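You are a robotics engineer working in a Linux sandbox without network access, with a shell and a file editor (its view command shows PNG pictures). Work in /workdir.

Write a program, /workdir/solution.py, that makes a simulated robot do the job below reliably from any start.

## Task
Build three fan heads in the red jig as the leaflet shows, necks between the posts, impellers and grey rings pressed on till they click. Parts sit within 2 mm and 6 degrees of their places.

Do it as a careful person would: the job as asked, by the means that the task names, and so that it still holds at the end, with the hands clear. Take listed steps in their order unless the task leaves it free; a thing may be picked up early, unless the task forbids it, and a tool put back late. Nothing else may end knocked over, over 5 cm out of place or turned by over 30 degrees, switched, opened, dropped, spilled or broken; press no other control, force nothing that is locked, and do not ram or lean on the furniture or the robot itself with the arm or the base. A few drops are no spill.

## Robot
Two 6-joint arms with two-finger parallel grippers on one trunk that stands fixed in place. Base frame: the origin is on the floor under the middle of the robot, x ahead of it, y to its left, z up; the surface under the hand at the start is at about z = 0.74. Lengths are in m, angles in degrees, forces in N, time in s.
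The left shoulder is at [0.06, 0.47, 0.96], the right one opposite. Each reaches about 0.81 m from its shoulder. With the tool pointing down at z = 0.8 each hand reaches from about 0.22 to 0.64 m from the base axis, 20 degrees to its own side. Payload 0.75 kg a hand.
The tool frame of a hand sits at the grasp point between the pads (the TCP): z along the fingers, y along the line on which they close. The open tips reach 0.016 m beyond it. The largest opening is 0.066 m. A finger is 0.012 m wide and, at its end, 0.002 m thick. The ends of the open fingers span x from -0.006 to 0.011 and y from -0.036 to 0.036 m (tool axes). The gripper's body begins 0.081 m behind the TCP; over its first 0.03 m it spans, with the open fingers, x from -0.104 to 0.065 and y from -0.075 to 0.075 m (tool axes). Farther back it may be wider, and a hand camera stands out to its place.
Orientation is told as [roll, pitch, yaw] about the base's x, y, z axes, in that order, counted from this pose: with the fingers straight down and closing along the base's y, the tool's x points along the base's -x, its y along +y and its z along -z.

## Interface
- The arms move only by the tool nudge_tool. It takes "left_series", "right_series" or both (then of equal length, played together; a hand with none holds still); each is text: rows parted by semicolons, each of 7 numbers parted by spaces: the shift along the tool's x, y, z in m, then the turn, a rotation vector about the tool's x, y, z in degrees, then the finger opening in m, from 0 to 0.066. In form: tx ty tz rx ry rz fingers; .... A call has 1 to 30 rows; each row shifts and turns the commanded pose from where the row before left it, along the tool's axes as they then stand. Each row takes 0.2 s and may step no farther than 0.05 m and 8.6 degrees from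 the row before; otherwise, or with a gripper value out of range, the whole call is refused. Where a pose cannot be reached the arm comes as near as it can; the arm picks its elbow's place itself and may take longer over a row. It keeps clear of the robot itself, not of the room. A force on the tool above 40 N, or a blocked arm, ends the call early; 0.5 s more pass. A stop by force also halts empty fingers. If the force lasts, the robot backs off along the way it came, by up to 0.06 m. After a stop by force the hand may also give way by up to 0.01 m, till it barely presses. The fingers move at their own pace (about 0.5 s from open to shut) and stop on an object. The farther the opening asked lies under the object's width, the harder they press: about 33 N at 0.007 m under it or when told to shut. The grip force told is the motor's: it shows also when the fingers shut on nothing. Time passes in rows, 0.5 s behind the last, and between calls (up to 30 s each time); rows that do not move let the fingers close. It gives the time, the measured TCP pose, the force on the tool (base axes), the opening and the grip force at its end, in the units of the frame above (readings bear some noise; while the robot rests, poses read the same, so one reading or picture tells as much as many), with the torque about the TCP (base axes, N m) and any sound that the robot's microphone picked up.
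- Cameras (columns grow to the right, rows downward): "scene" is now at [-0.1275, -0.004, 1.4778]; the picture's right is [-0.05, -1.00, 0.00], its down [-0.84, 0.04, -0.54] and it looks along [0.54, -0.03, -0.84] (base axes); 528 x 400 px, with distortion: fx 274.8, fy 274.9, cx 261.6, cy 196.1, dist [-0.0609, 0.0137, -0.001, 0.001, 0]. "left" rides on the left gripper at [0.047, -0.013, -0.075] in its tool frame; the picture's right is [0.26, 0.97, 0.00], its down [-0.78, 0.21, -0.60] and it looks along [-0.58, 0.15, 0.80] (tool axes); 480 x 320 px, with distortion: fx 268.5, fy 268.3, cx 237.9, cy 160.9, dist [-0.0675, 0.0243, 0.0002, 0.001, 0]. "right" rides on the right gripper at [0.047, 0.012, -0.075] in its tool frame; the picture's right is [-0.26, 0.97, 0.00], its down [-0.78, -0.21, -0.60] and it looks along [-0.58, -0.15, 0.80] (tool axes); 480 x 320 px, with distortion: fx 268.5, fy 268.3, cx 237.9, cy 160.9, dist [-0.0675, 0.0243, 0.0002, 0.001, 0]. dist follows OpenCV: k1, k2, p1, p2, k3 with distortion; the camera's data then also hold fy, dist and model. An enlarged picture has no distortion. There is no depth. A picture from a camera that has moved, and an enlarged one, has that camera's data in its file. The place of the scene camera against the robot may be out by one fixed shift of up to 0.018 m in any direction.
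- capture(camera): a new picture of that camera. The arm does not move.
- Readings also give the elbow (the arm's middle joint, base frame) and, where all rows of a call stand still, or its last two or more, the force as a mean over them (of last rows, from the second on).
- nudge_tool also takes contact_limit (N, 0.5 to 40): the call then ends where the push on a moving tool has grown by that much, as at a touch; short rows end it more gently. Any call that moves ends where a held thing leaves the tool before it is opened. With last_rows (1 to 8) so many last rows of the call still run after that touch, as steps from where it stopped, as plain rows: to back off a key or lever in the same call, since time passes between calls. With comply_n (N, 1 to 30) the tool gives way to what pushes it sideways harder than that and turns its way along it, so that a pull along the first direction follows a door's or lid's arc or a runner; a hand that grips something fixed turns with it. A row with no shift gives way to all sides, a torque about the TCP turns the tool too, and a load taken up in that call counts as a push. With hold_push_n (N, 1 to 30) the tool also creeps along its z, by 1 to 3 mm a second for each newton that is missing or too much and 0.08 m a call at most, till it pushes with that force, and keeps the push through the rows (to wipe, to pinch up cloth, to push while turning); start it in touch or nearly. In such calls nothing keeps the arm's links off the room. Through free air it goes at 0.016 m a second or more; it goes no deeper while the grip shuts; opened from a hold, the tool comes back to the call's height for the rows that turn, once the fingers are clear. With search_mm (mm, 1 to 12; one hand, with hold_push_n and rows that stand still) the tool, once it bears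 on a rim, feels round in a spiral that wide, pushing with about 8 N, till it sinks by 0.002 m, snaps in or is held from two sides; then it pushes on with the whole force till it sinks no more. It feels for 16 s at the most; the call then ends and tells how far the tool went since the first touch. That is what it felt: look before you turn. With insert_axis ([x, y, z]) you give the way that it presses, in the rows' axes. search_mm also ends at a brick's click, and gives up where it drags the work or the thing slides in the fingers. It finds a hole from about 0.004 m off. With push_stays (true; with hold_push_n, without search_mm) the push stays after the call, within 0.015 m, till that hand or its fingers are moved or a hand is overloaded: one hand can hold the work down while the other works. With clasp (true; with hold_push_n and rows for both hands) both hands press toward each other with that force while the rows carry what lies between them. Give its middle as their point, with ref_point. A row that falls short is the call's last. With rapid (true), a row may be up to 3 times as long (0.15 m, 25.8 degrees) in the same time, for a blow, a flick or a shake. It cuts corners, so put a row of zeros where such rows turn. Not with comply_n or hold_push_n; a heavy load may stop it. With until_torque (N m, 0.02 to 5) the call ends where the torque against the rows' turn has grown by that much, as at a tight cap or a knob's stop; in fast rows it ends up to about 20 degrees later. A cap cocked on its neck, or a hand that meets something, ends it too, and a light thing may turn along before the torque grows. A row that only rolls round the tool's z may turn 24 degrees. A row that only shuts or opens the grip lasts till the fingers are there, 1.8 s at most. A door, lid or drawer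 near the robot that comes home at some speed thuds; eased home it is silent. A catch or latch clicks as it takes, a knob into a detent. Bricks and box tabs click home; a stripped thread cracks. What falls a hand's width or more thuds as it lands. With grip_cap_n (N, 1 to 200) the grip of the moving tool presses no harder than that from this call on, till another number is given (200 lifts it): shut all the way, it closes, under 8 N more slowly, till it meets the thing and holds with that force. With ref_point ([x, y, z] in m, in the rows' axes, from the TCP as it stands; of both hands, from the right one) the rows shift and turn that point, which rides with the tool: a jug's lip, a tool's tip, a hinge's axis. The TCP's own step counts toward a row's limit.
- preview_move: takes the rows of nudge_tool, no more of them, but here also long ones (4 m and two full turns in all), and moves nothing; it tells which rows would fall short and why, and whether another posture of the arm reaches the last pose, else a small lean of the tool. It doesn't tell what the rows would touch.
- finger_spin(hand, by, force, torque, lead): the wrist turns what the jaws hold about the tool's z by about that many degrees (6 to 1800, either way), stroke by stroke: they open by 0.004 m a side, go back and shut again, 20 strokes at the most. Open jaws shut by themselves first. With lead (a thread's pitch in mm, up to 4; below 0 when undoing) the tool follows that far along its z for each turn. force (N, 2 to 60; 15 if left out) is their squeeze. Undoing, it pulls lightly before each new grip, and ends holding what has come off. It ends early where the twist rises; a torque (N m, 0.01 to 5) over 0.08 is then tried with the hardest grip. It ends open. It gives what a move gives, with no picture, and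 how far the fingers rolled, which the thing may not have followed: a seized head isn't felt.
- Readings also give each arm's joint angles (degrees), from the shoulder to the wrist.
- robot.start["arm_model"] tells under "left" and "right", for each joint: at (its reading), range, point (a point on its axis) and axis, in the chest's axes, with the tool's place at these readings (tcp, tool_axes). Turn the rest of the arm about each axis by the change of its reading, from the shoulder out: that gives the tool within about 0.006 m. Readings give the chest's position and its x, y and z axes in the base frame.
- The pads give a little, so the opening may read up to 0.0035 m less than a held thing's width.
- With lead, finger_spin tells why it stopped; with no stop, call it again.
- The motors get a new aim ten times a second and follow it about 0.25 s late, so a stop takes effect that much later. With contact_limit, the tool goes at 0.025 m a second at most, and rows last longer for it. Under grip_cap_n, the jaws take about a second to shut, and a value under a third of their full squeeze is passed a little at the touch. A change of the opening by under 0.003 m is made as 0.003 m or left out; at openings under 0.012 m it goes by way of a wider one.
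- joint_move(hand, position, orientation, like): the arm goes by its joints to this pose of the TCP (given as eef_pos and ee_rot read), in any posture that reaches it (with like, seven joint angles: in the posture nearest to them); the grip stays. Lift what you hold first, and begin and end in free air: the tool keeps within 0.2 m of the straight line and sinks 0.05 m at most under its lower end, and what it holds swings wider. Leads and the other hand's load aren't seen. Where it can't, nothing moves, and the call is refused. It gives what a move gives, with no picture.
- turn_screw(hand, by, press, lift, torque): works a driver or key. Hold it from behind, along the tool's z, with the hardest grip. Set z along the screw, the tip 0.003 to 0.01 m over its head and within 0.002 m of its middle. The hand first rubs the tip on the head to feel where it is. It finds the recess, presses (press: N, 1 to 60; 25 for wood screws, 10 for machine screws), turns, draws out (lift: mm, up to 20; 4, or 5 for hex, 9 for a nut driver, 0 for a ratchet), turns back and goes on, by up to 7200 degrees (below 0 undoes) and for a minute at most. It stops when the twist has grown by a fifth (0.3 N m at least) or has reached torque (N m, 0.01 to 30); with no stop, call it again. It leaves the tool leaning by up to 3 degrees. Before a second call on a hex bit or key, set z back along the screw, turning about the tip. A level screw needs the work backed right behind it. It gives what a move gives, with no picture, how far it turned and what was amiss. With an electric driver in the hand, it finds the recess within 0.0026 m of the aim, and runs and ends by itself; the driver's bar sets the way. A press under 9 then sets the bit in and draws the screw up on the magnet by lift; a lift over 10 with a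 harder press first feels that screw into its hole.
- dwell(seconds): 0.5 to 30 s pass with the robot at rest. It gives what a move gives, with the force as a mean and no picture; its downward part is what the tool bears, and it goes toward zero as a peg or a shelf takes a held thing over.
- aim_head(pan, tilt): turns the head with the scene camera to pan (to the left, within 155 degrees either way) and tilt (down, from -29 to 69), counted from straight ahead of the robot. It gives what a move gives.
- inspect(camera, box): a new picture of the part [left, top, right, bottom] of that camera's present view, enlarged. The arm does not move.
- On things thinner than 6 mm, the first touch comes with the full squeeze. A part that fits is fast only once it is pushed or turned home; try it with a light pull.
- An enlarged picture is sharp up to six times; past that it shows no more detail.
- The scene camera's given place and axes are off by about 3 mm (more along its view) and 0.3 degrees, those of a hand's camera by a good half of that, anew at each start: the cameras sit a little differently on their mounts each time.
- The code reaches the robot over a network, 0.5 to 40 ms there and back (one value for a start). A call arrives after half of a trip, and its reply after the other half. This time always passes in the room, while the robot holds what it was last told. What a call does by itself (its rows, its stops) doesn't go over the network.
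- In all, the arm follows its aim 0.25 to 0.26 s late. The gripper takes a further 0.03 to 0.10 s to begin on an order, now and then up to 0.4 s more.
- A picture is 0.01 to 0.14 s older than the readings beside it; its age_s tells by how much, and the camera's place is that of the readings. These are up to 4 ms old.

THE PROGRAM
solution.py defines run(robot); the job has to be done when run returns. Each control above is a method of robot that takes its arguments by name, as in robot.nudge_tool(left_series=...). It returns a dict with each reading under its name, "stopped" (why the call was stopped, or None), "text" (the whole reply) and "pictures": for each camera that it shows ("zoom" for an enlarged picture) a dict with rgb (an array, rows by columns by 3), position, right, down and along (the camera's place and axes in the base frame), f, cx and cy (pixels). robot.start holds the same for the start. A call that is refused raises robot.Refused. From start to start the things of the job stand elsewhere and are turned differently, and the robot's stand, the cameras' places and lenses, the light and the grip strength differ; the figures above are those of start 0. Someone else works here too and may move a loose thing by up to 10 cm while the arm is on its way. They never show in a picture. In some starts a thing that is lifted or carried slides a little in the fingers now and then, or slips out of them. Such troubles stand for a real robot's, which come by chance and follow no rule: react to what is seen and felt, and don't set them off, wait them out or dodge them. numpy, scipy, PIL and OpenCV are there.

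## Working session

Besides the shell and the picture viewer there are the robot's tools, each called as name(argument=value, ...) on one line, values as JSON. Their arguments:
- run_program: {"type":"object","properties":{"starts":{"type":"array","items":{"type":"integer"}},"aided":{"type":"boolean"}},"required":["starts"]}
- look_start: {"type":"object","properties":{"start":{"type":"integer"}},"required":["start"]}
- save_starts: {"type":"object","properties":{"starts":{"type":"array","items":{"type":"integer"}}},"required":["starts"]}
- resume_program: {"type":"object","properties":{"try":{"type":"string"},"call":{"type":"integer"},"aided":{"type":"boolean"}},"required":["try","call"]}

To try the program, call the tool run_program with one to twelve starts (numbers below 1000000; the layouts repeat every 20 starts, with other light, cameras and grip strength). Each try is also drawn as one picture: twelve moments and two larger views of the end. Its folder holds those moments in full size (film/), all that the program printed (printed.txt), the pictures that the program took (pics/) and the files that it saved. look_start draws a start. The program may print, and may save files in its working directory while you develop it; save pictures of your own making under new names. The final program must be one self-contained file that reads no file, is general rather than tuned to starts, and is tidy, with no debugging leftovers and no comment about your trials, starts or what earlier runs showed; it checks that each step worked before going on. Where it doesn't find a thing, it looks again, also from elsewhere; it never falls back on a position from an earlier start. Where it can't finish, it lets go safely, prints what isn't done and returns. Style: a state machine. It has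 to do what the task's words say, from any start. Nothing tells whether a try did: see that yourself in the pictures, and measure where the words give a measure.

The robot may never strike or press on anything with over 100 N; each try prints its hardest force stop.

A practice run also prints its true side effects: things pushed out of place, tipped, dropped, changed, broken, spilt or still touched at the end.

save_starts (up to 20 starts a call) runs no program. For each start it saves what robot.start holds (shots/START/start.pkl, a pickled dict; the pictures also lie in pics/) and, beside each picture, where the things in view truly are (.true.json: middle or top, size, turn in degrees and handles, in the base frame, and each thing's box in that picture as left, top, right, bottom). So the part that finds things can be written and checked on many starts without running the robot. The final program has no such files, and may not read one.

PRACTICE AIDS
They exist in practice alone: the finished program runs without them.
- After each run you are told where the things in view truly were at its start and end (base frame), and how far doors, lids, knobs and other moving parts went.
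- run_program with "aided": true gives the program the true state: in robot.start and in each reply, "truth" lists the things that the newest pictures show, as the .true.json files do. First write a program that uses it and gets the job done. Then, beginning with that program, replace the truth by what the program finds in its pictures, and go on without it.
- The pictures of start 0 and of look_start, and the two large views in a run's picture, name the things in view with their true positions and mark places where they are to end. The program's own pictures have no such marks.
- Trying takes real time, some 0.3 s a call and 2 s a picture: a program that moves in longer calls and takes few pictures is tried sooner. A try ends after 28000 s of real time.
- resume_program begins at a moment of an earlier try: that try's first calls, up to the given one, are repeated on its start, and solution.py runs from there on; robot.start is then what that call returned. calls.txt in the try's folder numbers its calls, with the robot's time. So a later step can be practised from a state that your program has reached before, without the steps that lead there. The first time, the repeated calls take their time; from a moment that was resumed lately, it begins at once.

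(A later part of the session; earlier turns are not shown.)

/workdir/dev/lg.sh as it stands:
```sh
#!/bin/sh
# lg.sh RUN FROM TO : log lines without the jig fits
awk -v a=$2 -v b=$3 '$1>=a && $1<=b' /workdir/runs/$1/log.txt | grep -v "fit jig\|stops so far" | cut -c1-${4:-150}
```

run_program(starts=[64,65,66,67,68,69])

```text
start 64: the program ran to its end; ended at 1056 s after 774 calls; force stops 0; side effects: none; picture: runs/030_start64/film.png
truly, at the start (base frame, m): rear grille middle [0.611, 0.219, 0.752], turned -77.0 degrees; small motor middle [0.538, -0.24, 0.758], turned 23.0 degrees; head barrel middle [0.522, 0.218, 0.762], turned -94.0 degrees; circuit board carrier middle [0.69, -0.268, 0.752], turned 157.0 degrees; rear grille middle [0.609, 0.314, 0.752], turned -55.0 degrees; small motor middle [0.52, -0.328, 0.758], turned 32.0 degrees; head barrel middle [0.519, 0.307, 0.762], turned -89.0 degrees; circuit board carrier middle [0.673, -0.357, 0.752], turned -25.0 degrees; rear grille middle [0.604, 0.401, 0.752], turned 114.0 degrees; small motor middle [0.503, -0.418, 0.758], turned -75.0 degrees; head barrel middle [0.513, 0.395, 0.762], turned -83.0 degrees; circuit board carrier middle [0.654, -0.443, 0.752], turned -78.0 degrees; black impeller middle [0.604, -0.255, 0.752], turned 84.0 degrees; grey front ring middle [0.697, 0.228, 0.75], turned -118.0 degrees; black impeller middle [0.592, -0.343, 0.752], turned 152.0 degrees; grey front ring middle [0.692, 0.314, 0.75], turned -93.0 degrees
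truly, at the end (base frame, m): head barrel middle [0.533, 0.086, 0.78], turned -90.0 degrees; circuit board carrier middle [0.544, 0.086, 0.801], turned -157.0 degrees; head barrel middle [0.532, -0.01, 0.78], turned -89.0 degrees; circuit board carrier middle [0.544, -0.01, 0.801], turned 14.0 degrees; rear grille middle [0.543, -0.105, 0.758], turned 13.0 degrees; small motor middle [0.543, -0.105, 0.767], turned -62.0 degrees; head barrel middle [0.533, -0.105, 0.78], turned -91.0 degrees; circuit board carrier middle [0.544, -0.105, 0.801], turned -44.0 degrees; grey front ring middle [0.544, 0.086, 0.804], turned -139.0 degrees; grey front ring middle [0.543, -0.01, 0.804], turned -117.0 degrees; grey front ring middle [0.544, -0.105, 0.804], turned 104.0 degrees; cable box middle [0.397, 0.773, 0.75], turned -82.0 degrees; motor tray middle [0.599, -0.343, 0.745], turned -100.0 degrees; housing tray middle [0.599, 0.31, 0.745], turned -87.0 degrees
rear grille, head 1: [48] it is not where it was
grey ring, head 3: [737] the fingers do not get round it
All three fan heads are built.
real 1109 cpu 130 calls 774

start 65: the program ran to its end; ended at 1059 s after 865 calls; force stops 0; side effects: none; picture: runs/030_start65/film.png
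truly, at the start (base frame, m): rear grille middle [0.56, 0.263, 0.752], turned -72.0 degrees; small motor middle [0.475, -0.262, 0.758], turned 18.0 degrees; head barrel middle [0.472, 0.253, 0.762], turned -89.0 degrees; circuit board carrier middle [0.624, -0.305, 0.752], turned 151.0 degrees; rear grille middle [0.549, 0.356, 0.752], turned -49.0 degrees; small motor middle [0.449, -0.348, 0.758], turned 27.0 degrees; head barrel middle [0.46, 0.341, 0.762], turned -84.0 degrees; circuit board carrier middle [0.598, -0.391, 0.752], turned -30.0 degrees; rear grille middle [0.536, 0.443, 0.752], turned 119.0 degrees; small motor middle [0.424, -0.437, 0.758], turned -81.0 degrees; head barrel middle [0.446, 0.428, 0.762], turned -77.0 degrees; circuit board carrier middle [0.572, -0.475, 0.752], turned -83.0 degrees; black impeller middle [0.539, -0.283, 0.752], turned 79.0 degrees; grey front ring middle [0.645, 0.279, 0.75], turned -112.0 degrees; black impeller middle [0.519, -0.37, 0.752], turned 147.0 degrees; grey front ring middle [0.632, 0.365, 0.75], turned -87.0 degrees
truly, at the end (base frame, m): head barrel middle [0.483, 0.085, 0.78], turned -89.0 degrees; circuit board carrier middle [0.494, 0.086, 0.801], turned -173.0 degrees; rear grille middle [0.494, -0.01, 0.758], turned -46.0 degrees; head barrel middle [0.483, -0.011, 0.78], turned -90.0 degrees; circuit board carrier middle [0.495, -0.01, 0.801], turned -4.0 degrees; rear grille middle [0.494, -0.105, 0.758], turned 21.0 degrees; small motor middle [0.494, -0.105, 0.767], turned -65.0 degrees; head barrel middle [0.483, -0.105, 0.78], turned -89.0 degrees; circuit board carrier middle [0.494, -0.105, 0.801], turned -38.0 degrees; grey front ring middle [0.494, 0.085, 0.804], turned -130.0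 degrees; black impeller middle [0.494, -0.011, 0.782], turned -157.0 degrees; grey front ring middle [0.494, -0.011, 0.804], turned -139.0 degrees; black impeller middle [0.494, -0.105, 0.782], turned -178.0 degrees; grey front ring middle [0.494, -0.105, 0.804], turned 113.0 degrees; motor tray middle [0.526, -0.371, 0.745], turned -106.0 degrees; housing tray middle [0.54, 0.352, 0.745], turned -82.0 degrees
rear grille, head 3: [109] it is not where it was
barrel, head 2: [482] it sticks
barrel, head 2: [483] it has slid in the fingers
barrel, head 2: [526] it sticks
barrel, head 2: [548] it sticks
barrel, head 2: [549] it has slid in the fingers
barrel, head 2: [584] the arm does not settle
All three fan heads are built.
real 1201 cpu 140 calls 865

start 66: the program ran to its end; ended at 963 s after 749 calls; force stops 0; side effects: none; picture: runs/030_start66/film.png
truly, at the start (base frame, m): rear grille middle [0.439, 0.196, 0.752], turned -94.0 degrees; small motor middle [0.391, -0.385, 0.758], turned 63.0 degrees; head barrel middle [0.354, 0.221, 0.762], turned -111.0 degrees; circuit board carrier middle [0.526, -0.309, 0.752], turned -163.0 degrees; rear grille middle [0.465, 0.287, 0.752], turned -72.0 degrees; small motor middle [0.434, -0.464, 0.758], turned 72.0 degrees; head barrel middle [0.376, 0.307, 0.762], turned -106.0 degrees; circuit board carrier middle [0.569, -0.388, 0.752], turned 15.0 degrees; rear grille middle [0.485, 0.372, 0.752], turned 97.0 degrees; small motor middle [0.478, -0.544, 0.758], turned -36.0 degrees; head barrel middle [0.396, 0.393, 0.762], turned -100.0 degrees; circuit board carrier middle [0.61, -0.466, 0.752], turned -38.0 degrees; black impeller middle [0.452, -0.354, 0.752], turned 124.0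 degrees; grey front ring middle [0.524, 0.18, 0.75], turned -134.0 degrees; black impeller middle [0.498, -0.43, 0.752], turned -168.0 degrees; grey front ring middle [0.545, 0.263, 0.75], turned -110.0 degrees
truly, at the end (base frame, m): head barrel middle [0.482, 0.035, 0.78], turned -90.0 degrees; circuit board carrier middle [0.493, 0.035, 0.801], turned -123.0 degrees; head barrel middle [0.482, -0.06, 0.78], turned -90.0 degrees; circuit board carrier middle [0.492, -0.06, 0.801], turned 65.0 degrees; rear grille middle [0.493, -0.155, 0.758], turned -2.0 degrees; small motor middle [0.493, -0.155, 0.767], turned -3.0 degrees; head barrel middle [0.483, -0.155, 0.78], turned -91.0 degrees; circuit board carrier middle [0.494, -0.155, 0.801], turned -3.0 degrees; grey front ring middle [0.493, 0.035, 0.804], turned -160.0 degrees; grey front ring middle [0.493, -0.06, 0.804], turned -137.0 degrees; grey front ring middle [0.494, -0.155, 0.804], turned 92.0 degrees; motor tray middle [0.504, -0.425, 0.745], turned -61.0 degrees; housing tray middle [0.454, 0.287, 0.745], turned -104.0 degrees; cable box middle [0.347, 0.723, 0.75], turned -82.0 degrees; spare cell box middle [0.439, 0.718, 0.752], turned -96.0 degrees; wrist strap box middle [0.529, 0.719, 0.749], turned -88.0 degrees
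grey ring, head 1: [653] it sticks
All three fan heads are built.
real 1052 cpu 115 calls 749

start 67: the program ran to its end; ended at 1015 s after 755 calls; force stops 0; side effects: none; picture: runs/030_start67/film.png
truly, at the start (base frame, m): rear grille middle [0.5, 0.248, 0.752], turned -96.0 degrees; small motor middle [0.456, -0.309, 0.758], turned 58.0 degrees; head barrel middle [0.416, 0.276, 0.762], turned -113.0 degrees; circuit board carrier middle [0.597, -0.245, 0.752], turned -168.0 degrees; rear grille middle [0.529, 0.338, 0.752], turned -74.0 degrees; small motor middle [0.491, -0.391, 0.758], turned 67.0 degrees; head barrel middle [0.442, 0.362, 0.762], turned -108.0 degrees; circuit board carrier middle [0.633, -0.327, 0.752], turned 10.0 degrees; rear grille middle [0.553, 0.422, 0.752], turned 94.0 degrees; small motor middle [0.529, -0.475, 0.758], turned -40.0 degrees; head barrel middle [0.465, 0.446, 0.762], turned -102.0 degrees; circuit board carrier middle [0.667, -0.408, 0.752], turned -43.0 degrees; black impeller middle [0.519, -0.283, 0.752], turned 119.0 degrees; grey front ring middle [0.585, 0.228, 0.75], turned -137.0 degrees; black impeller middle [0.559, -0.362, 0.752], turned -173.0 degrees; grey front ring middle [0.608, 0.311, 0.75], turned -112.0 degrees
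truly, at the end (base frame, m): head barrel middle [0.533, 0.086, 0.78], turned -90.0 degrees; circuit board carrier middle [0.543, 0.086, 0.801], turned -118.0 degrees; head barrel middle [0.532, -0.01, 0.78], turned -90.0 degrees; circuit board carrier middle [0.543, -0.01, 0.801], turned 33.0 degrees; rear grille middle [0.544, -0.105, 0.758], turned -5.0 degrees; small motor middle [0.544, -0.105, 0.767], turned -16.0 degrees; head barrel middle [0.533, -0.105, 0.78], turned -91.0 degrees; circuit board carrier middle [0.544, -0.105, 0.801], turned -11.0 degrees; grey front ring middle [0.544, 0.086, 0.804], turned -162.0 degrees; grey front ring middle [0.543, -0.01, 0.804], turned -139.0 degrees; grey front ring middle [0.544, -0.105, 0.804], turned 64.0 degrees; housing tray middle [0.519, 0.338, 0.745], turned -106.0 degrees; motor tray middle [0.565, -0.358, 0.745], turned -65.0 degrees; cable box middle [0.397, 0.773, 0.75], turned -82.0 degrees
All three fan heads are built.
real 1103 cpu 118 calls 755

start 68: the program ran to its end; ended at 1116 s after 861 calls; force stops 0; side effects: none; picture: runs/030_start68/film.png
truly, at the start (base frame, m): rear grille middle [0.577, 0.199, 0.752], turned -54.0 degrees; small motor middle [0.498, -0.368, 0.758], turned 52.0 degrees; head barrel middle [0.497, 0.162, 0.762], turned -70.0 degrees; circuit board carrier middle [0.645, -0.319, 0.752], turned -174.0 degrees; rear grille middle [0.538, 0.285, 0.752], turned -31.0 degrees; small motor middle [0.525, -0.454, 0.758], turned 61.0 degrees; head barrel middle [0.458, 0.243, 0.762], turned -65.0 degrees; circuit board carrier middle [0.673, -0.405, 0.752], turned 4.0 degrees; rear grille middle [0.498, 0.363, 0.752], turned 137.0 degrees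; small motor middle [0.554, -0.541, 0.758], turned -46.0 degrees; head barrel middle [0.417, 0.321, 0.762], turned -59.0 degrees; circuit board carrier middle [0.698, -0.489, 0.752], turned -49.0 degrees; black impeller middle [0.563, -0.349, 0.752], turned 113.0 degrees; grey front ring middle [0.653, 0.242, 0.75], turned -94.0 degrees; black impeller middle [0.595, -0.432, 0.752], turned -179.0 degrees; grey front ring middle [0.614, 0.319, 0.75], turned -69.0 degrees
truly, at the end (base frame, m): head barrel middle [0.583, 0.035, 0.78], turned -89.0 degrees; circuit board carrier middle [0.593, 0.035, 0.801], turned -105.0 degrees; head barrel middle [0.584, -0.059, 0.78], turned -90.0 degrees; circuit board carrier middle [0.594, -0.059, 0.801], turned 39.0 degrees; rear grille middle [0.594, -0.155, 0.758], turned 22.0 degrees; small motor middle [0.594, -0.156, 0.767], turned -31.0 degrees; head barrel middle [0.582, -0.155, 0.78], turned -90.0 degrees; circuit board carrier middle [0.593, -0.155, 0.801], turned -18.0 degrees; grey front ring middle [0.594, 0.035, 0.804], turned -105.0 degrees; grey front ring middle [0.594, -0.059, 0.804], turned -134.0 degrees; grey front ring middle [0.593, -0.155, 0.804], turned 145.0 degrees; cable box middle [0.448, 0.722, 0.75], turned -82.0 degrees; housing tray middle [0.53, 0.278, 0.745], turned -64.0 degrees; motor tray middle [0.601, -0.429, 0.745], turned -71.0 degrees; spare cell box middle [0.539, 0.718, 0.752], turned -96.0 degrees
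rear grille, head 1: [49] it is not where it was
barrel, head 3: [570] it sticks
barrel, head 3: [583] it sticks
barrel, head 3: [584] it has slid in the fingers
All three fan heads are built.
real 1197 cpu 146 calls 861

start 69: the program ran to its end; ended at 982 s after 789 calls; force stops 0; side effects: none; picture: runs/030_start69/film.png
truly, at the start (base frame, m): rear grille middle [0.546, 0.206, 0.752], turned -83.0 degrees; small motor middle [0.416, -0.308, 0.758], turned 33.0 degrees; head barrel middle [0.458, 0.213, 0.762], turned -100.0 degrees; circuit board carrier middle [0.571, -0.311, 0.752], turned 166.0 degrees; rear grille middle [0.555, 0.299, 0.752], turned -61.0 degrees; small motor middle [0.413, -0.398, 0.758], turned 42.0 degrees; head barrel middle [0.464, 0.302, 0.762], turned -95.0 degrees; circuit board carrier middle [0.568, -0.401, 0.752], turned -15.0 degrees; rear grille middle [0.559, 0.387, 0.752], turned 108.0 degrees; small motor middle [0.411, -0.49, 0.758], turned -66.0 degrees; head barrel middle [0.468, 0.39, 0.762], turned -89.0 degrees; circuit board carrier middle [0.564, -0.489, 0.752], turned -68.0 degrees; black impeller middle [0.484, -0.312, 0.752], turned 93.0 degrees; grey front ring middle [0.633, 0.205, 0.75], turned -124.0 degrees; black impeller middle [0.486, -0.401, 0.752], turned 162.0 degrees; grey front ring middle [0.637, 0.291, 0.75], turned -99.0 degrees
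truly, at the end (base frame, m): head barrel middle [0.533, 0.035, 0.78], turned -90.0 degrees; circuit board carrier middle [0.544, 0.035, 0.801], turned -161.0 degrees; head barrel middle [0.533, -0.06, 0.78], turned -89.0 degrees; circuit board carrier middle [0.543, -0.06, 0.801], turned 7.0 degrees; rear grille middle [0.544, -0.155, 0.758], turned 14.0 degrees; small motor middle [0.544, -0.155, 0.767], turned -37.0 degrees; head barrel middle [0.533, -0.155, 0.78], turned -89.0 degrees; circuit board carrier middle [0.544, -0.155, 0.801], turned -39.0 degrees; grey front ring middle [0.544, 0.035, 0.804], turned -119.0 degrees; grey front ring middle [0.544, -0.06, 0.804], turned -129.0 degrees; grey front ring middle [0.544, -0.155, 0.804], turned 88.0 degrees; motor tray middle [0.493, -0.4, 0.745], turned -91.0 degrees; cable box middle [0.398, 0.722, 0.75], turned -82.0 degrees; spare cell box middle [0.489, 0.718, 0.752], turned -96.0 degrees; housing tray middle [0.544, 0.297, 0.745], turned -93.0 degrees; wrist strap box middle [0.58, 0.719, 0.749], turned -88.0 degrees
rear grille, head 3: [151] it is not where it was
All three fan heads are built.
real 1077 cpu 126 calls 789
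```

```bash
cd /workdir; sh dev/lg.sh 030_start65 455 600 175 | grep -v "fit barrel" | head -90
```

```text
 459   594 LIFT w 55.9 e [-0.6 -0.4 -0.6 -0.1 -1.  -0.7]
 461   595     watch True slide [ 0.2  0.2  0.1 -0.3 -0.3 -0.2]
 461   595 TRANSPORT
 462   601 ALIGN
 463   601     watch True slide [-0.2 -0.4 -0.2 -0.7 -0.   0.2] at [-0.3 -2.8 51.8 -0.8 -0.2  0.2] f [-7.5  9.4  0.4]
 469   605     watch True slide [ 0.  -0.   0.1 -0.2 -0.1 -1.7] at [-0.5 -0.1 33.1  0.4  0.3 -1.4] f [-1.7  1.4  0.1]
 469   605 LOWER [  0.5   0.1 -28.1  -0.4  -0.3   1.4]
 470   606     push 2 f [ 2.1 -2.7  2.6]
 471   606     watch True slide [ 0.  -0.   0.  -0.1 -0.1  0.8] at [-1.5  1.7 23.2 -0.1  0.6  0.8] f [ 2.1 -2.7  2.6]
 472   607     push 2 f [-3.5  5.2  3.1]
 473   607     watch True slide [ 0.2  0.4  0.   0.8 -0.4  0.3] at [-1.   1.9 13.7  0.9  0.   0.8] f [-3.5  5.2  3.1]
 474   608     push 2 f [-4.9  5.6  5.6]
 475   608     watch True slide [-0.6  0.2  0.1  0.4  0.5 -1.4] at [-1.   0.5  6.9  0.8  0.8 -1. ] f [-4.9  5.6  5.6]
 476   609     push 2 f [ 5.7 -6.8  9.2]
 477   609     watch True slide [-4.5  0.1  0.5  0.9  9.   6.5] at [-0.6  0.8  3.8  0.9  8.9  6.6] f [ 5.7 -6.8  9.2]
 478   610     push 2 f [ 12.3 -15.4  -0.7]
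 479   610     watch True slide [-1.3 -0.2 -0.1 -0.3  2.1  1. ] at [ 2.7 -1.9  4.1  3.2  6.4  2.5] f [ 12.3 -15.4  -0.7]
 480   611     push 6 f [ 11.3 -13.6   2. ]
 481   611     watch True slide [-1.6 -0.2 -0.  -0.3  3.   0.6] at [ 1.8 -1.4  3.5  2.5  6.6  2.7] f [ 11.3 -13.6   2. ]
 482   612 ### SETBACK it sticks
 482   612 ALIGN
 483   612     watch True slide [-0.6 -0.1  0.3 -0.2  1.2 -0.1] at [-0.6 -0.1  6.8  2.6  8.3  2.8] f [-1.  -0.2 -5.7]
 483   612 ### SETBACK it has slid in the fingers
 483   612 TRANSPORT
 484   617 PUT_DOWN
 485   617     watch True slide [-0.   0.1  0.   0.1  0.1  0. ]
 487   619     push 2.5 f [-0.8  1.   9.4]
 489   622 APPROACH left barrel [-27.7 350.3  -6.1] seat 1 t30 h-8/-8 c4
 491   625 APPROACH left barrel [-14.  353.4  -6.4] seat 1 t30 h-8/-8 c4
 493   630 GRASP
 503   640 LIFT w 55.7 e [ 0.9  1.3  0.2  0.2 -0.8 -0.9]
 505   641     watch True slide [ 0.8 -1.4  0.6 -0.1 -2.  -5. ]
 505   641 TRANSPORT
 506   646 ALIGN
 507   646     watch True slide [-0.1 -0.  -0.  -0.1  0.2  0.5] at [-1.7 -1.3 47.6  0.1  0.5  0.7] f [-9.2 12.4 -1.5]
 513   650     watch True slide [ 0.  -0.1 -0.  -0.2 -0.1  0.9] at [ 0.2 -0.  32.6 -0.   0.1  1. ] f [-3.5  4.5 -2.7]
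 513   650 LOWER [ -0.2   0.  -27.6   0.   -0.1  -1. ]
 514   651     push 2 f [-3.5  4.5  1.9]
 515   651     watch True slide [-0.5 -0.2 -0.1 -0.4  1.1 -1.1] at [-2.3  0.4 19.9  0.4  1.8 -0.9] f [-3.5  4.5  1.9]
 516   652     push 2 f [-0.6  2.   4.5]
 517   652     watch True slide [-0.1  0.3  0.1  0.5  0.1  0.1] at [-1.7  2.7  6.3  1.2  1.4  0.3] f [-0.6  2.   4.5]
 518   653     push 2 f [-7.7 11.5 10.2]
 519   653     watch True slide [-1.   0.1  0.1  0.4  1.3  0.7] at [2.2 2.3 4.3 1.5 1.8 1. ] f [-7.7 11.5 10.2]
 520   654     push 2 f [1.  1.8 7.4]
 521   654     watch True slide [-1.   0.1 -0.2  0.4  1.8 -0.4] at [3.4 2.2 2.8 1.8 2.8 0.7] f [1.  1.8 7.4]
 522   655     push 2 f [-2.4  4.9  8. ]
 523   655     watch True slide [-1.   0.   0.1  0.1  1.9 -0.1] at [3.6 2.4 2.9 2.2 3.8 0.9] f [-2.4  4.9  8. ]
 524   656     push 6 f [-3.4  9.  10.8]
 525   656     watch True slide [-1.2  0.  -0.   0.1  2.1 -0.3] at [4.  2.6 2.6 2.6 4.  0.8] f [-3.4  9.  10.8]
 526   657 ### SETBACK it sticks
 526   657 ALIGN
 527   657     watch True slide [-1.1  0.   0.4  0.   2.1  0.9] at [ 0.6  1.5 11.   2.8  6.6  1.3] f [-1.   0.5 -5.1]
 534   662     watch True slide [-0.6 -0.3  0.3 -0.7  1.1 -0.8] at [-0.4 -1.6  8.9  0.2  1.6  0.2] f [ 10.6 -17.2  -6.2]
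 537   664 LOWER [-0.2  0.2 -3.3 -0.4 -0.2 -0.3]
 538   665     push 2 f [ 1.2 -2.3  6.7]
 539   665     watch True slide [-1.4 -0.2 -0.2 -0.3  2.6  0.4] at [-0.1 -1.   5.9 -0.4  2.5  0.6] f [ 1.2 -2.3  6.7]
 540   666     push 2 f [ 2.8 -4.2  6.5]
 541   666     watch True slide [-1.6 -0.2 -0.  -0.3  3.2  0.3] at [ 0.5 -1.1  4.9 -0.3  4.1  0.4] f [ 2.8 -4.2  6.5]
 542   667     push 4 f [ 3.9 -5.2  7.6]
 543   667     watch True slide [-1.7 -0.   0.1  0.   3.3  0.1] at [ 0.6 -0.7  4.3  0.3  4.7  0.3] f [ 3.9 -5.2  7.6]
 544   668     push 6 f [ 2.6 -2.9  9.6]
 545   668     watch True slide [-2.2 -0.1 -0.  -0.1  4.4 -1. ] at [ 0.5  0.9  2.9  0.4  6.2 -0.3] f [ 2.6 -2.9  9.6]
 546   669     push 8 f [ 1.2  2.1 11.5]
 547   669     watch True slide [-3.5  0.   1.4  0.4  6.2  7.5] at [-0.8  1.5  4.   0.5  8.6  7.8] f [ 1.2  2.1 11.5]
 548   670 ### SETBACK it sticks
 548   670 ALIGN
 549   670     watch True slide [-0.   0.1 -0.   0.1  0.   0. ] at [-1.   3.1 12.   0.6  8.4  8.3] f [  8.6 -13.1  -7.1]
 549   670 ### SETBACK it has slid in the fingers
 549   670 TRANSPORT
 550   676 PUT_DOWN
 551   676     watch True slide [-0.1  0.   0.1  0.1  0.2  0.4]
 553   677     push 2.5 f [-4.3  0.1 11.7]
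 555   680 APPROACH left barrel [-24.1 349.9  -6.5] seat 1 t30 h-8/-8 c4
 557   683 APPROACH left barrel [-27.4 347.5  -6.4] seat 1 t30 h0/0 c5
 559   688 GRASP
 566   696 LIFT w 55.9 e [ 0.6  0.8 -0.6 -0.1 -1.4 -0.8]
 568   696     watch True slide [-0.2 -0.5  0.   0.6 -1.   0.1]
 568   696 TRANSPORT
 569   702 ALIGN
 570   702     watch True slide [ 0.2 -0.2  0.  -0.6 -0.5  0.1] at [ 0.8 -0.5 51.4 -0.7 -0.5  0.4] f [-8.4 13.5 -0.2]
 577   706     watch True slide [ 0.1 -0.1 -0.  -0.3 -0.3  0. ] at [ 0.1 -2.9 37.7  0.1 -0.1  0.5] f [-10.1  14.8  -0.8]
 584   712 ### SETBACK the arm does not settle
 584   712 ALIGN
 585   712     watch True slide [ 0.  -0.1 -0.  -0.1 -0.  -0. ] at [ 1.3 -1.6 37.1  0.1  0.1  0.2] f [  8.5 -13.    0.3]
 592   716     watch True slide [-0.2 -0.1 -0.  -0.1  0.3 -0.1] at [-1.   0.6 31.8  0.5  0.8  0.2] f [ 10.6 -15.4  -2.4]
 593   717 LOWER [ -0.1  -0.6 -30.4  -0.5  -0.5  -0.3]
 594   718     push 2 f [-11.7  17.8   1. ]
 595   718     watch True slide [-0.4  0.2  0.   0.4  0.7 -0.1] at [-1.8  2.8 20.2  1.5  1.8  0.4] f [-11.7  17.8   1. ]
 596   719     push 2 f [ 1.5 -0.7  2.9]
 597   719     watch True slide [-0.1  0.1  0.   0.2  0.2  0. ] at [-0.7  0.5 11.1  1.3  1.8  0.2] f [ 1.5 -0.7  2.9]
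```

```bash
cd /workdir && for r in 030_start65 030_start68 027_start56 030_start64 030_start67; do echo $r; grep "SEATED rear\|SEATED barrel" runs/$r/log.txt | cut -c1-70; done; sh dev/lg.sh 030_start68 545 625 175 | grep  "watch\|SETB\|LOWER\|APPR" | head -40; python3 dev/fits.py runs/030_start65 475,477,519,539,543,547 3 1.3 best
```

```text
030_start65
  70   134    SEATED rear grille 0 True [-0.3  0.2  0. ]
 103   166    SEATED rear grille 1 True [ 0.  -0.6  0. ]
 177   284    SEATED rear grille 2 True [-0.1  0.   0. ]
 446   579    SEATED barrel 0 True [0.7 0.3 0. ]
 610   730    SEATED barrel 1 True [1.1 0.  0. ]
 666   807    SEATED barrel 2 True [1.2 0.3 0. ]
030_start68
  93   166    SEATED rear grille 0 True [-0.1  0.1  0. ]
 137   217    SEATED rear grille 1 True [-0.3  0.2  0. ]
 185   277    SEATED rear grille 2 True [-0.5 -0.5  0. ]
 459   606    SEATED barrel 0 True [0.4 0.  0. ]
 520   688    SEATED barrel 1 True [0.9 0.3 0. ]
 623   810    SEATED barrel 2 True [ 0.1 -0.8  0. ]
027_start56
  68   132    SEATED rear grille 0 True [0.3 0.3 0. ]
 116   203    SEATED rear grille 1 True [0.1 0.2 0. ]
 166   281    SEATED rear grille 2 True [0.4 0.2 0. ]
 501   694    SEATED barrel 0 True [-0.4  0.   0. ]
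 621   824    SEATED barrel 1 True [0.6 0.3 0. ]
 674   905    SEATED barrel 2 True [ 0.4 -0.7  0. ]
030_start64
  87   160    SEATED rear grille 0 True [-0.  -0.1  0. ]
 112   185    SEATED rear grille 1 True [-0.2  0.6  0. ]
 164   267    SEATED rear grille 2 True [0.5 0.2 0. ]
 441   614    SEATED barrel 0 True [-0.3 -0.1  0. ]
 474   658    SEATED barrel 1 True [-0.2  0.3  0. ]
 526   728    SEATED barrel 2 True [ 1.1 -0.   0. ]
030_start67
  70   136    SEATED rear grille 0 True [ 0.3 -0.2  0. ]
 102   168    SEATED rear grille 1 True [ 0.5 -0.8  0. ]
 150   243    SEATED rear grille 2 True [-0.  -0.2  0. ]
 440   597    SEATED barrel 0 True [0.7 0.4 0. ]
 478   643    SEATED barrel 1 True [ 1.  -0.2  0. ]
 526   706    SEATED barrel 2 True [ 0.3 -0.3  0. ]
 554   750     watch True slide [-0.   1.   0.7 -0.9  1.   0.3]
 556   755     watch True slide [ 0.   0.2 -0.   0.4 -0.1 -0.3] at [-1.6  0.2 49.9  0.6 -0.3 -0.4] f [-7.1 -5.5  0.4]
 559   757     watch True slide [ 0.1  0.3 -0.1  0.6 -0.3 -0. ] at [-0.2  0.3 33.6  0.9 -0.3  0. ] f [-7.5 -4.9  1.8]
 559   757 LOWER [  0.2  -0.3 -28.6  -0.9   0.3  -0. ]
 561   758     watch True slide [ 0.1 -0.5 -0.1 -1.  -0.9  0.5] at [-1.2 -3.  22.4 -1.2 -0.4  0.3] f [-9.  -8.4  1.7]
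 563   759     watch True slide [ 0.2  0.  -0.   0.  -0.4  0.6] at [-1.8  0.  11.3 -0.2 -0.2  0.3] f [-10.6  -7.5   3.2]
 565   760     watch True slide [ 0.   0.   0.1  0.1 -0.1 -0. ] at [ 1.7 -3.2  5.  -0.2 -0.2 -0.3] f [-10.3  -7.4   6.2]
 567   761     watch True slide [-0.1 -0.   0.  -0.   0.2  0.5] at [ 3.  -3.   4.8 -0.3 -0.1  0.4] f [-11.6 -10.4  10.7]
 569   762     watch True slide [-0.2  0.1  0.2  0.1  0.2  0.5] at [ 3.2 -3.4  4.4  0.  -0.   0.2] f [-5.8 -5.7 15. ]
 570   763 ### SETBACK it sticks
 571   763     watch True slide [-0.1  0.1  0.   0.1  0.1 -0. ] at [ 3.2 -3.4  7.8 -0.1  0.4  0.4] f [ 1.6  1.2 -6.3]
 574   764     watch True slide [-0.1 -0.   0.  -0.1  0.2  0.7] at [ 0.   0.3  9.5 -0.4  0.6  0.4] f [4.8 3.8 0.5]
 574   764 LOWER [-0.  -0.3 -4.5  0.4 -0.6 -0.4]
 576   766     watch True slide [-0.7  0.2 -0.2  0.3  0.9  0.5] at [0.9 0.6 5.6 0.2 1.1 0.6] f [1.5 0.1 6.5]
 578   766     watch True slide [-1.1  0.1 -0.3 -0.   2.  -0.8] at [ 2.2 -0.4  3.2  0.2  2.4 -0.9] f [-1.2 -3.3  7.9]
 580   767     watch True slide [-0.8 -0.  -0.1 -0.   1.6 -0.1] at [ 3.  -0.5  2.7 -0.4  2.9 -0.6] f [5.7 4.2 7.6]
 582   768     watch True slide [-1.1  0.2  0.   0.4  2.2  0.1] at [ 3.4 -0.3  2.4 -0.1  4.1 -0.5] f [ 6.4  3.  10.4]
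 583   770 ### SETBACK it sticks
 584   770     watch True slide [-1.   0.   0.5  0.1  2.1  0. ] at [ 1.5 -0.4  7.2 -0.3  6.7 -0.7] f [ 0.7  0.6 -5.4]
 584   770 ### SETBACK it has slid in the fingers
 586   774     watch True slide [-0.4 -0.4  0.3 -0.8  0.8  0. ]
 590   778 APPROACH right barrel [-246.5   67.8  -10. ] seat 2 t30 h0/0 c2
 592   781 APPROACH right barrel [-246.5   66.9  -10.1] seat 2 t30 h8/8 c1
 603   794     watch True slide [ 0.9 -1.1  0.7  0.3  0.7 -2.2]
 605   799     watch True slide [ 0.3 -0.2 -0.4 -0.4 -1.2  0. ] at [-1.   0.  50.1 -0.4 -1.   0. ] f [-9.5 -6.5 -0. ]
 609   801     watch True slide [ 0.1  0.1 -0.1  0.2 -0.1 -0.2] at [ 0.1  0.4 33.   0.2 -0.1 -0.3] f [ 0.   0.  -2.5]
 609   801 LOWER [ -0.1  -0.4 -28.   -0.2   0.1   0.3]
 611   802     watch True slide [-0.1 -0.2  0.  -0.5  0.2  0. ] at [-2.6 -1.5 22.5 -0.8  0.8 -0.2] f [-2.8 -1.   2.3]
 613   803     watch True slide [ 0.3 -0.1  0.  -0.2 -0.6  0.3] at [-2.7 -1.2 12.5 -0.7  0.3  0.1] f [-3.6 -2.5  2.7]
 615   804     watch True slide [ 0.1 -0.1  0.  -0.1 -0.1  0.1] at [-2.3 -0.5  3.1 -0.4  0.3  0.1] f [-10.4  -5.7   2.7]
 617   805     watch True slide [ 0.3 -0.1  0.  -0.1 -0.7 -0.1] at [-0.7 -0.3  0.4 -0.3 -0.5 -0. ] f [-10.9  -5.9   5.9]
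 623   810 APPROACH right circuit board carrier [  53.6 -260.2   -6.3] seat None t30 h0/48 c7
```

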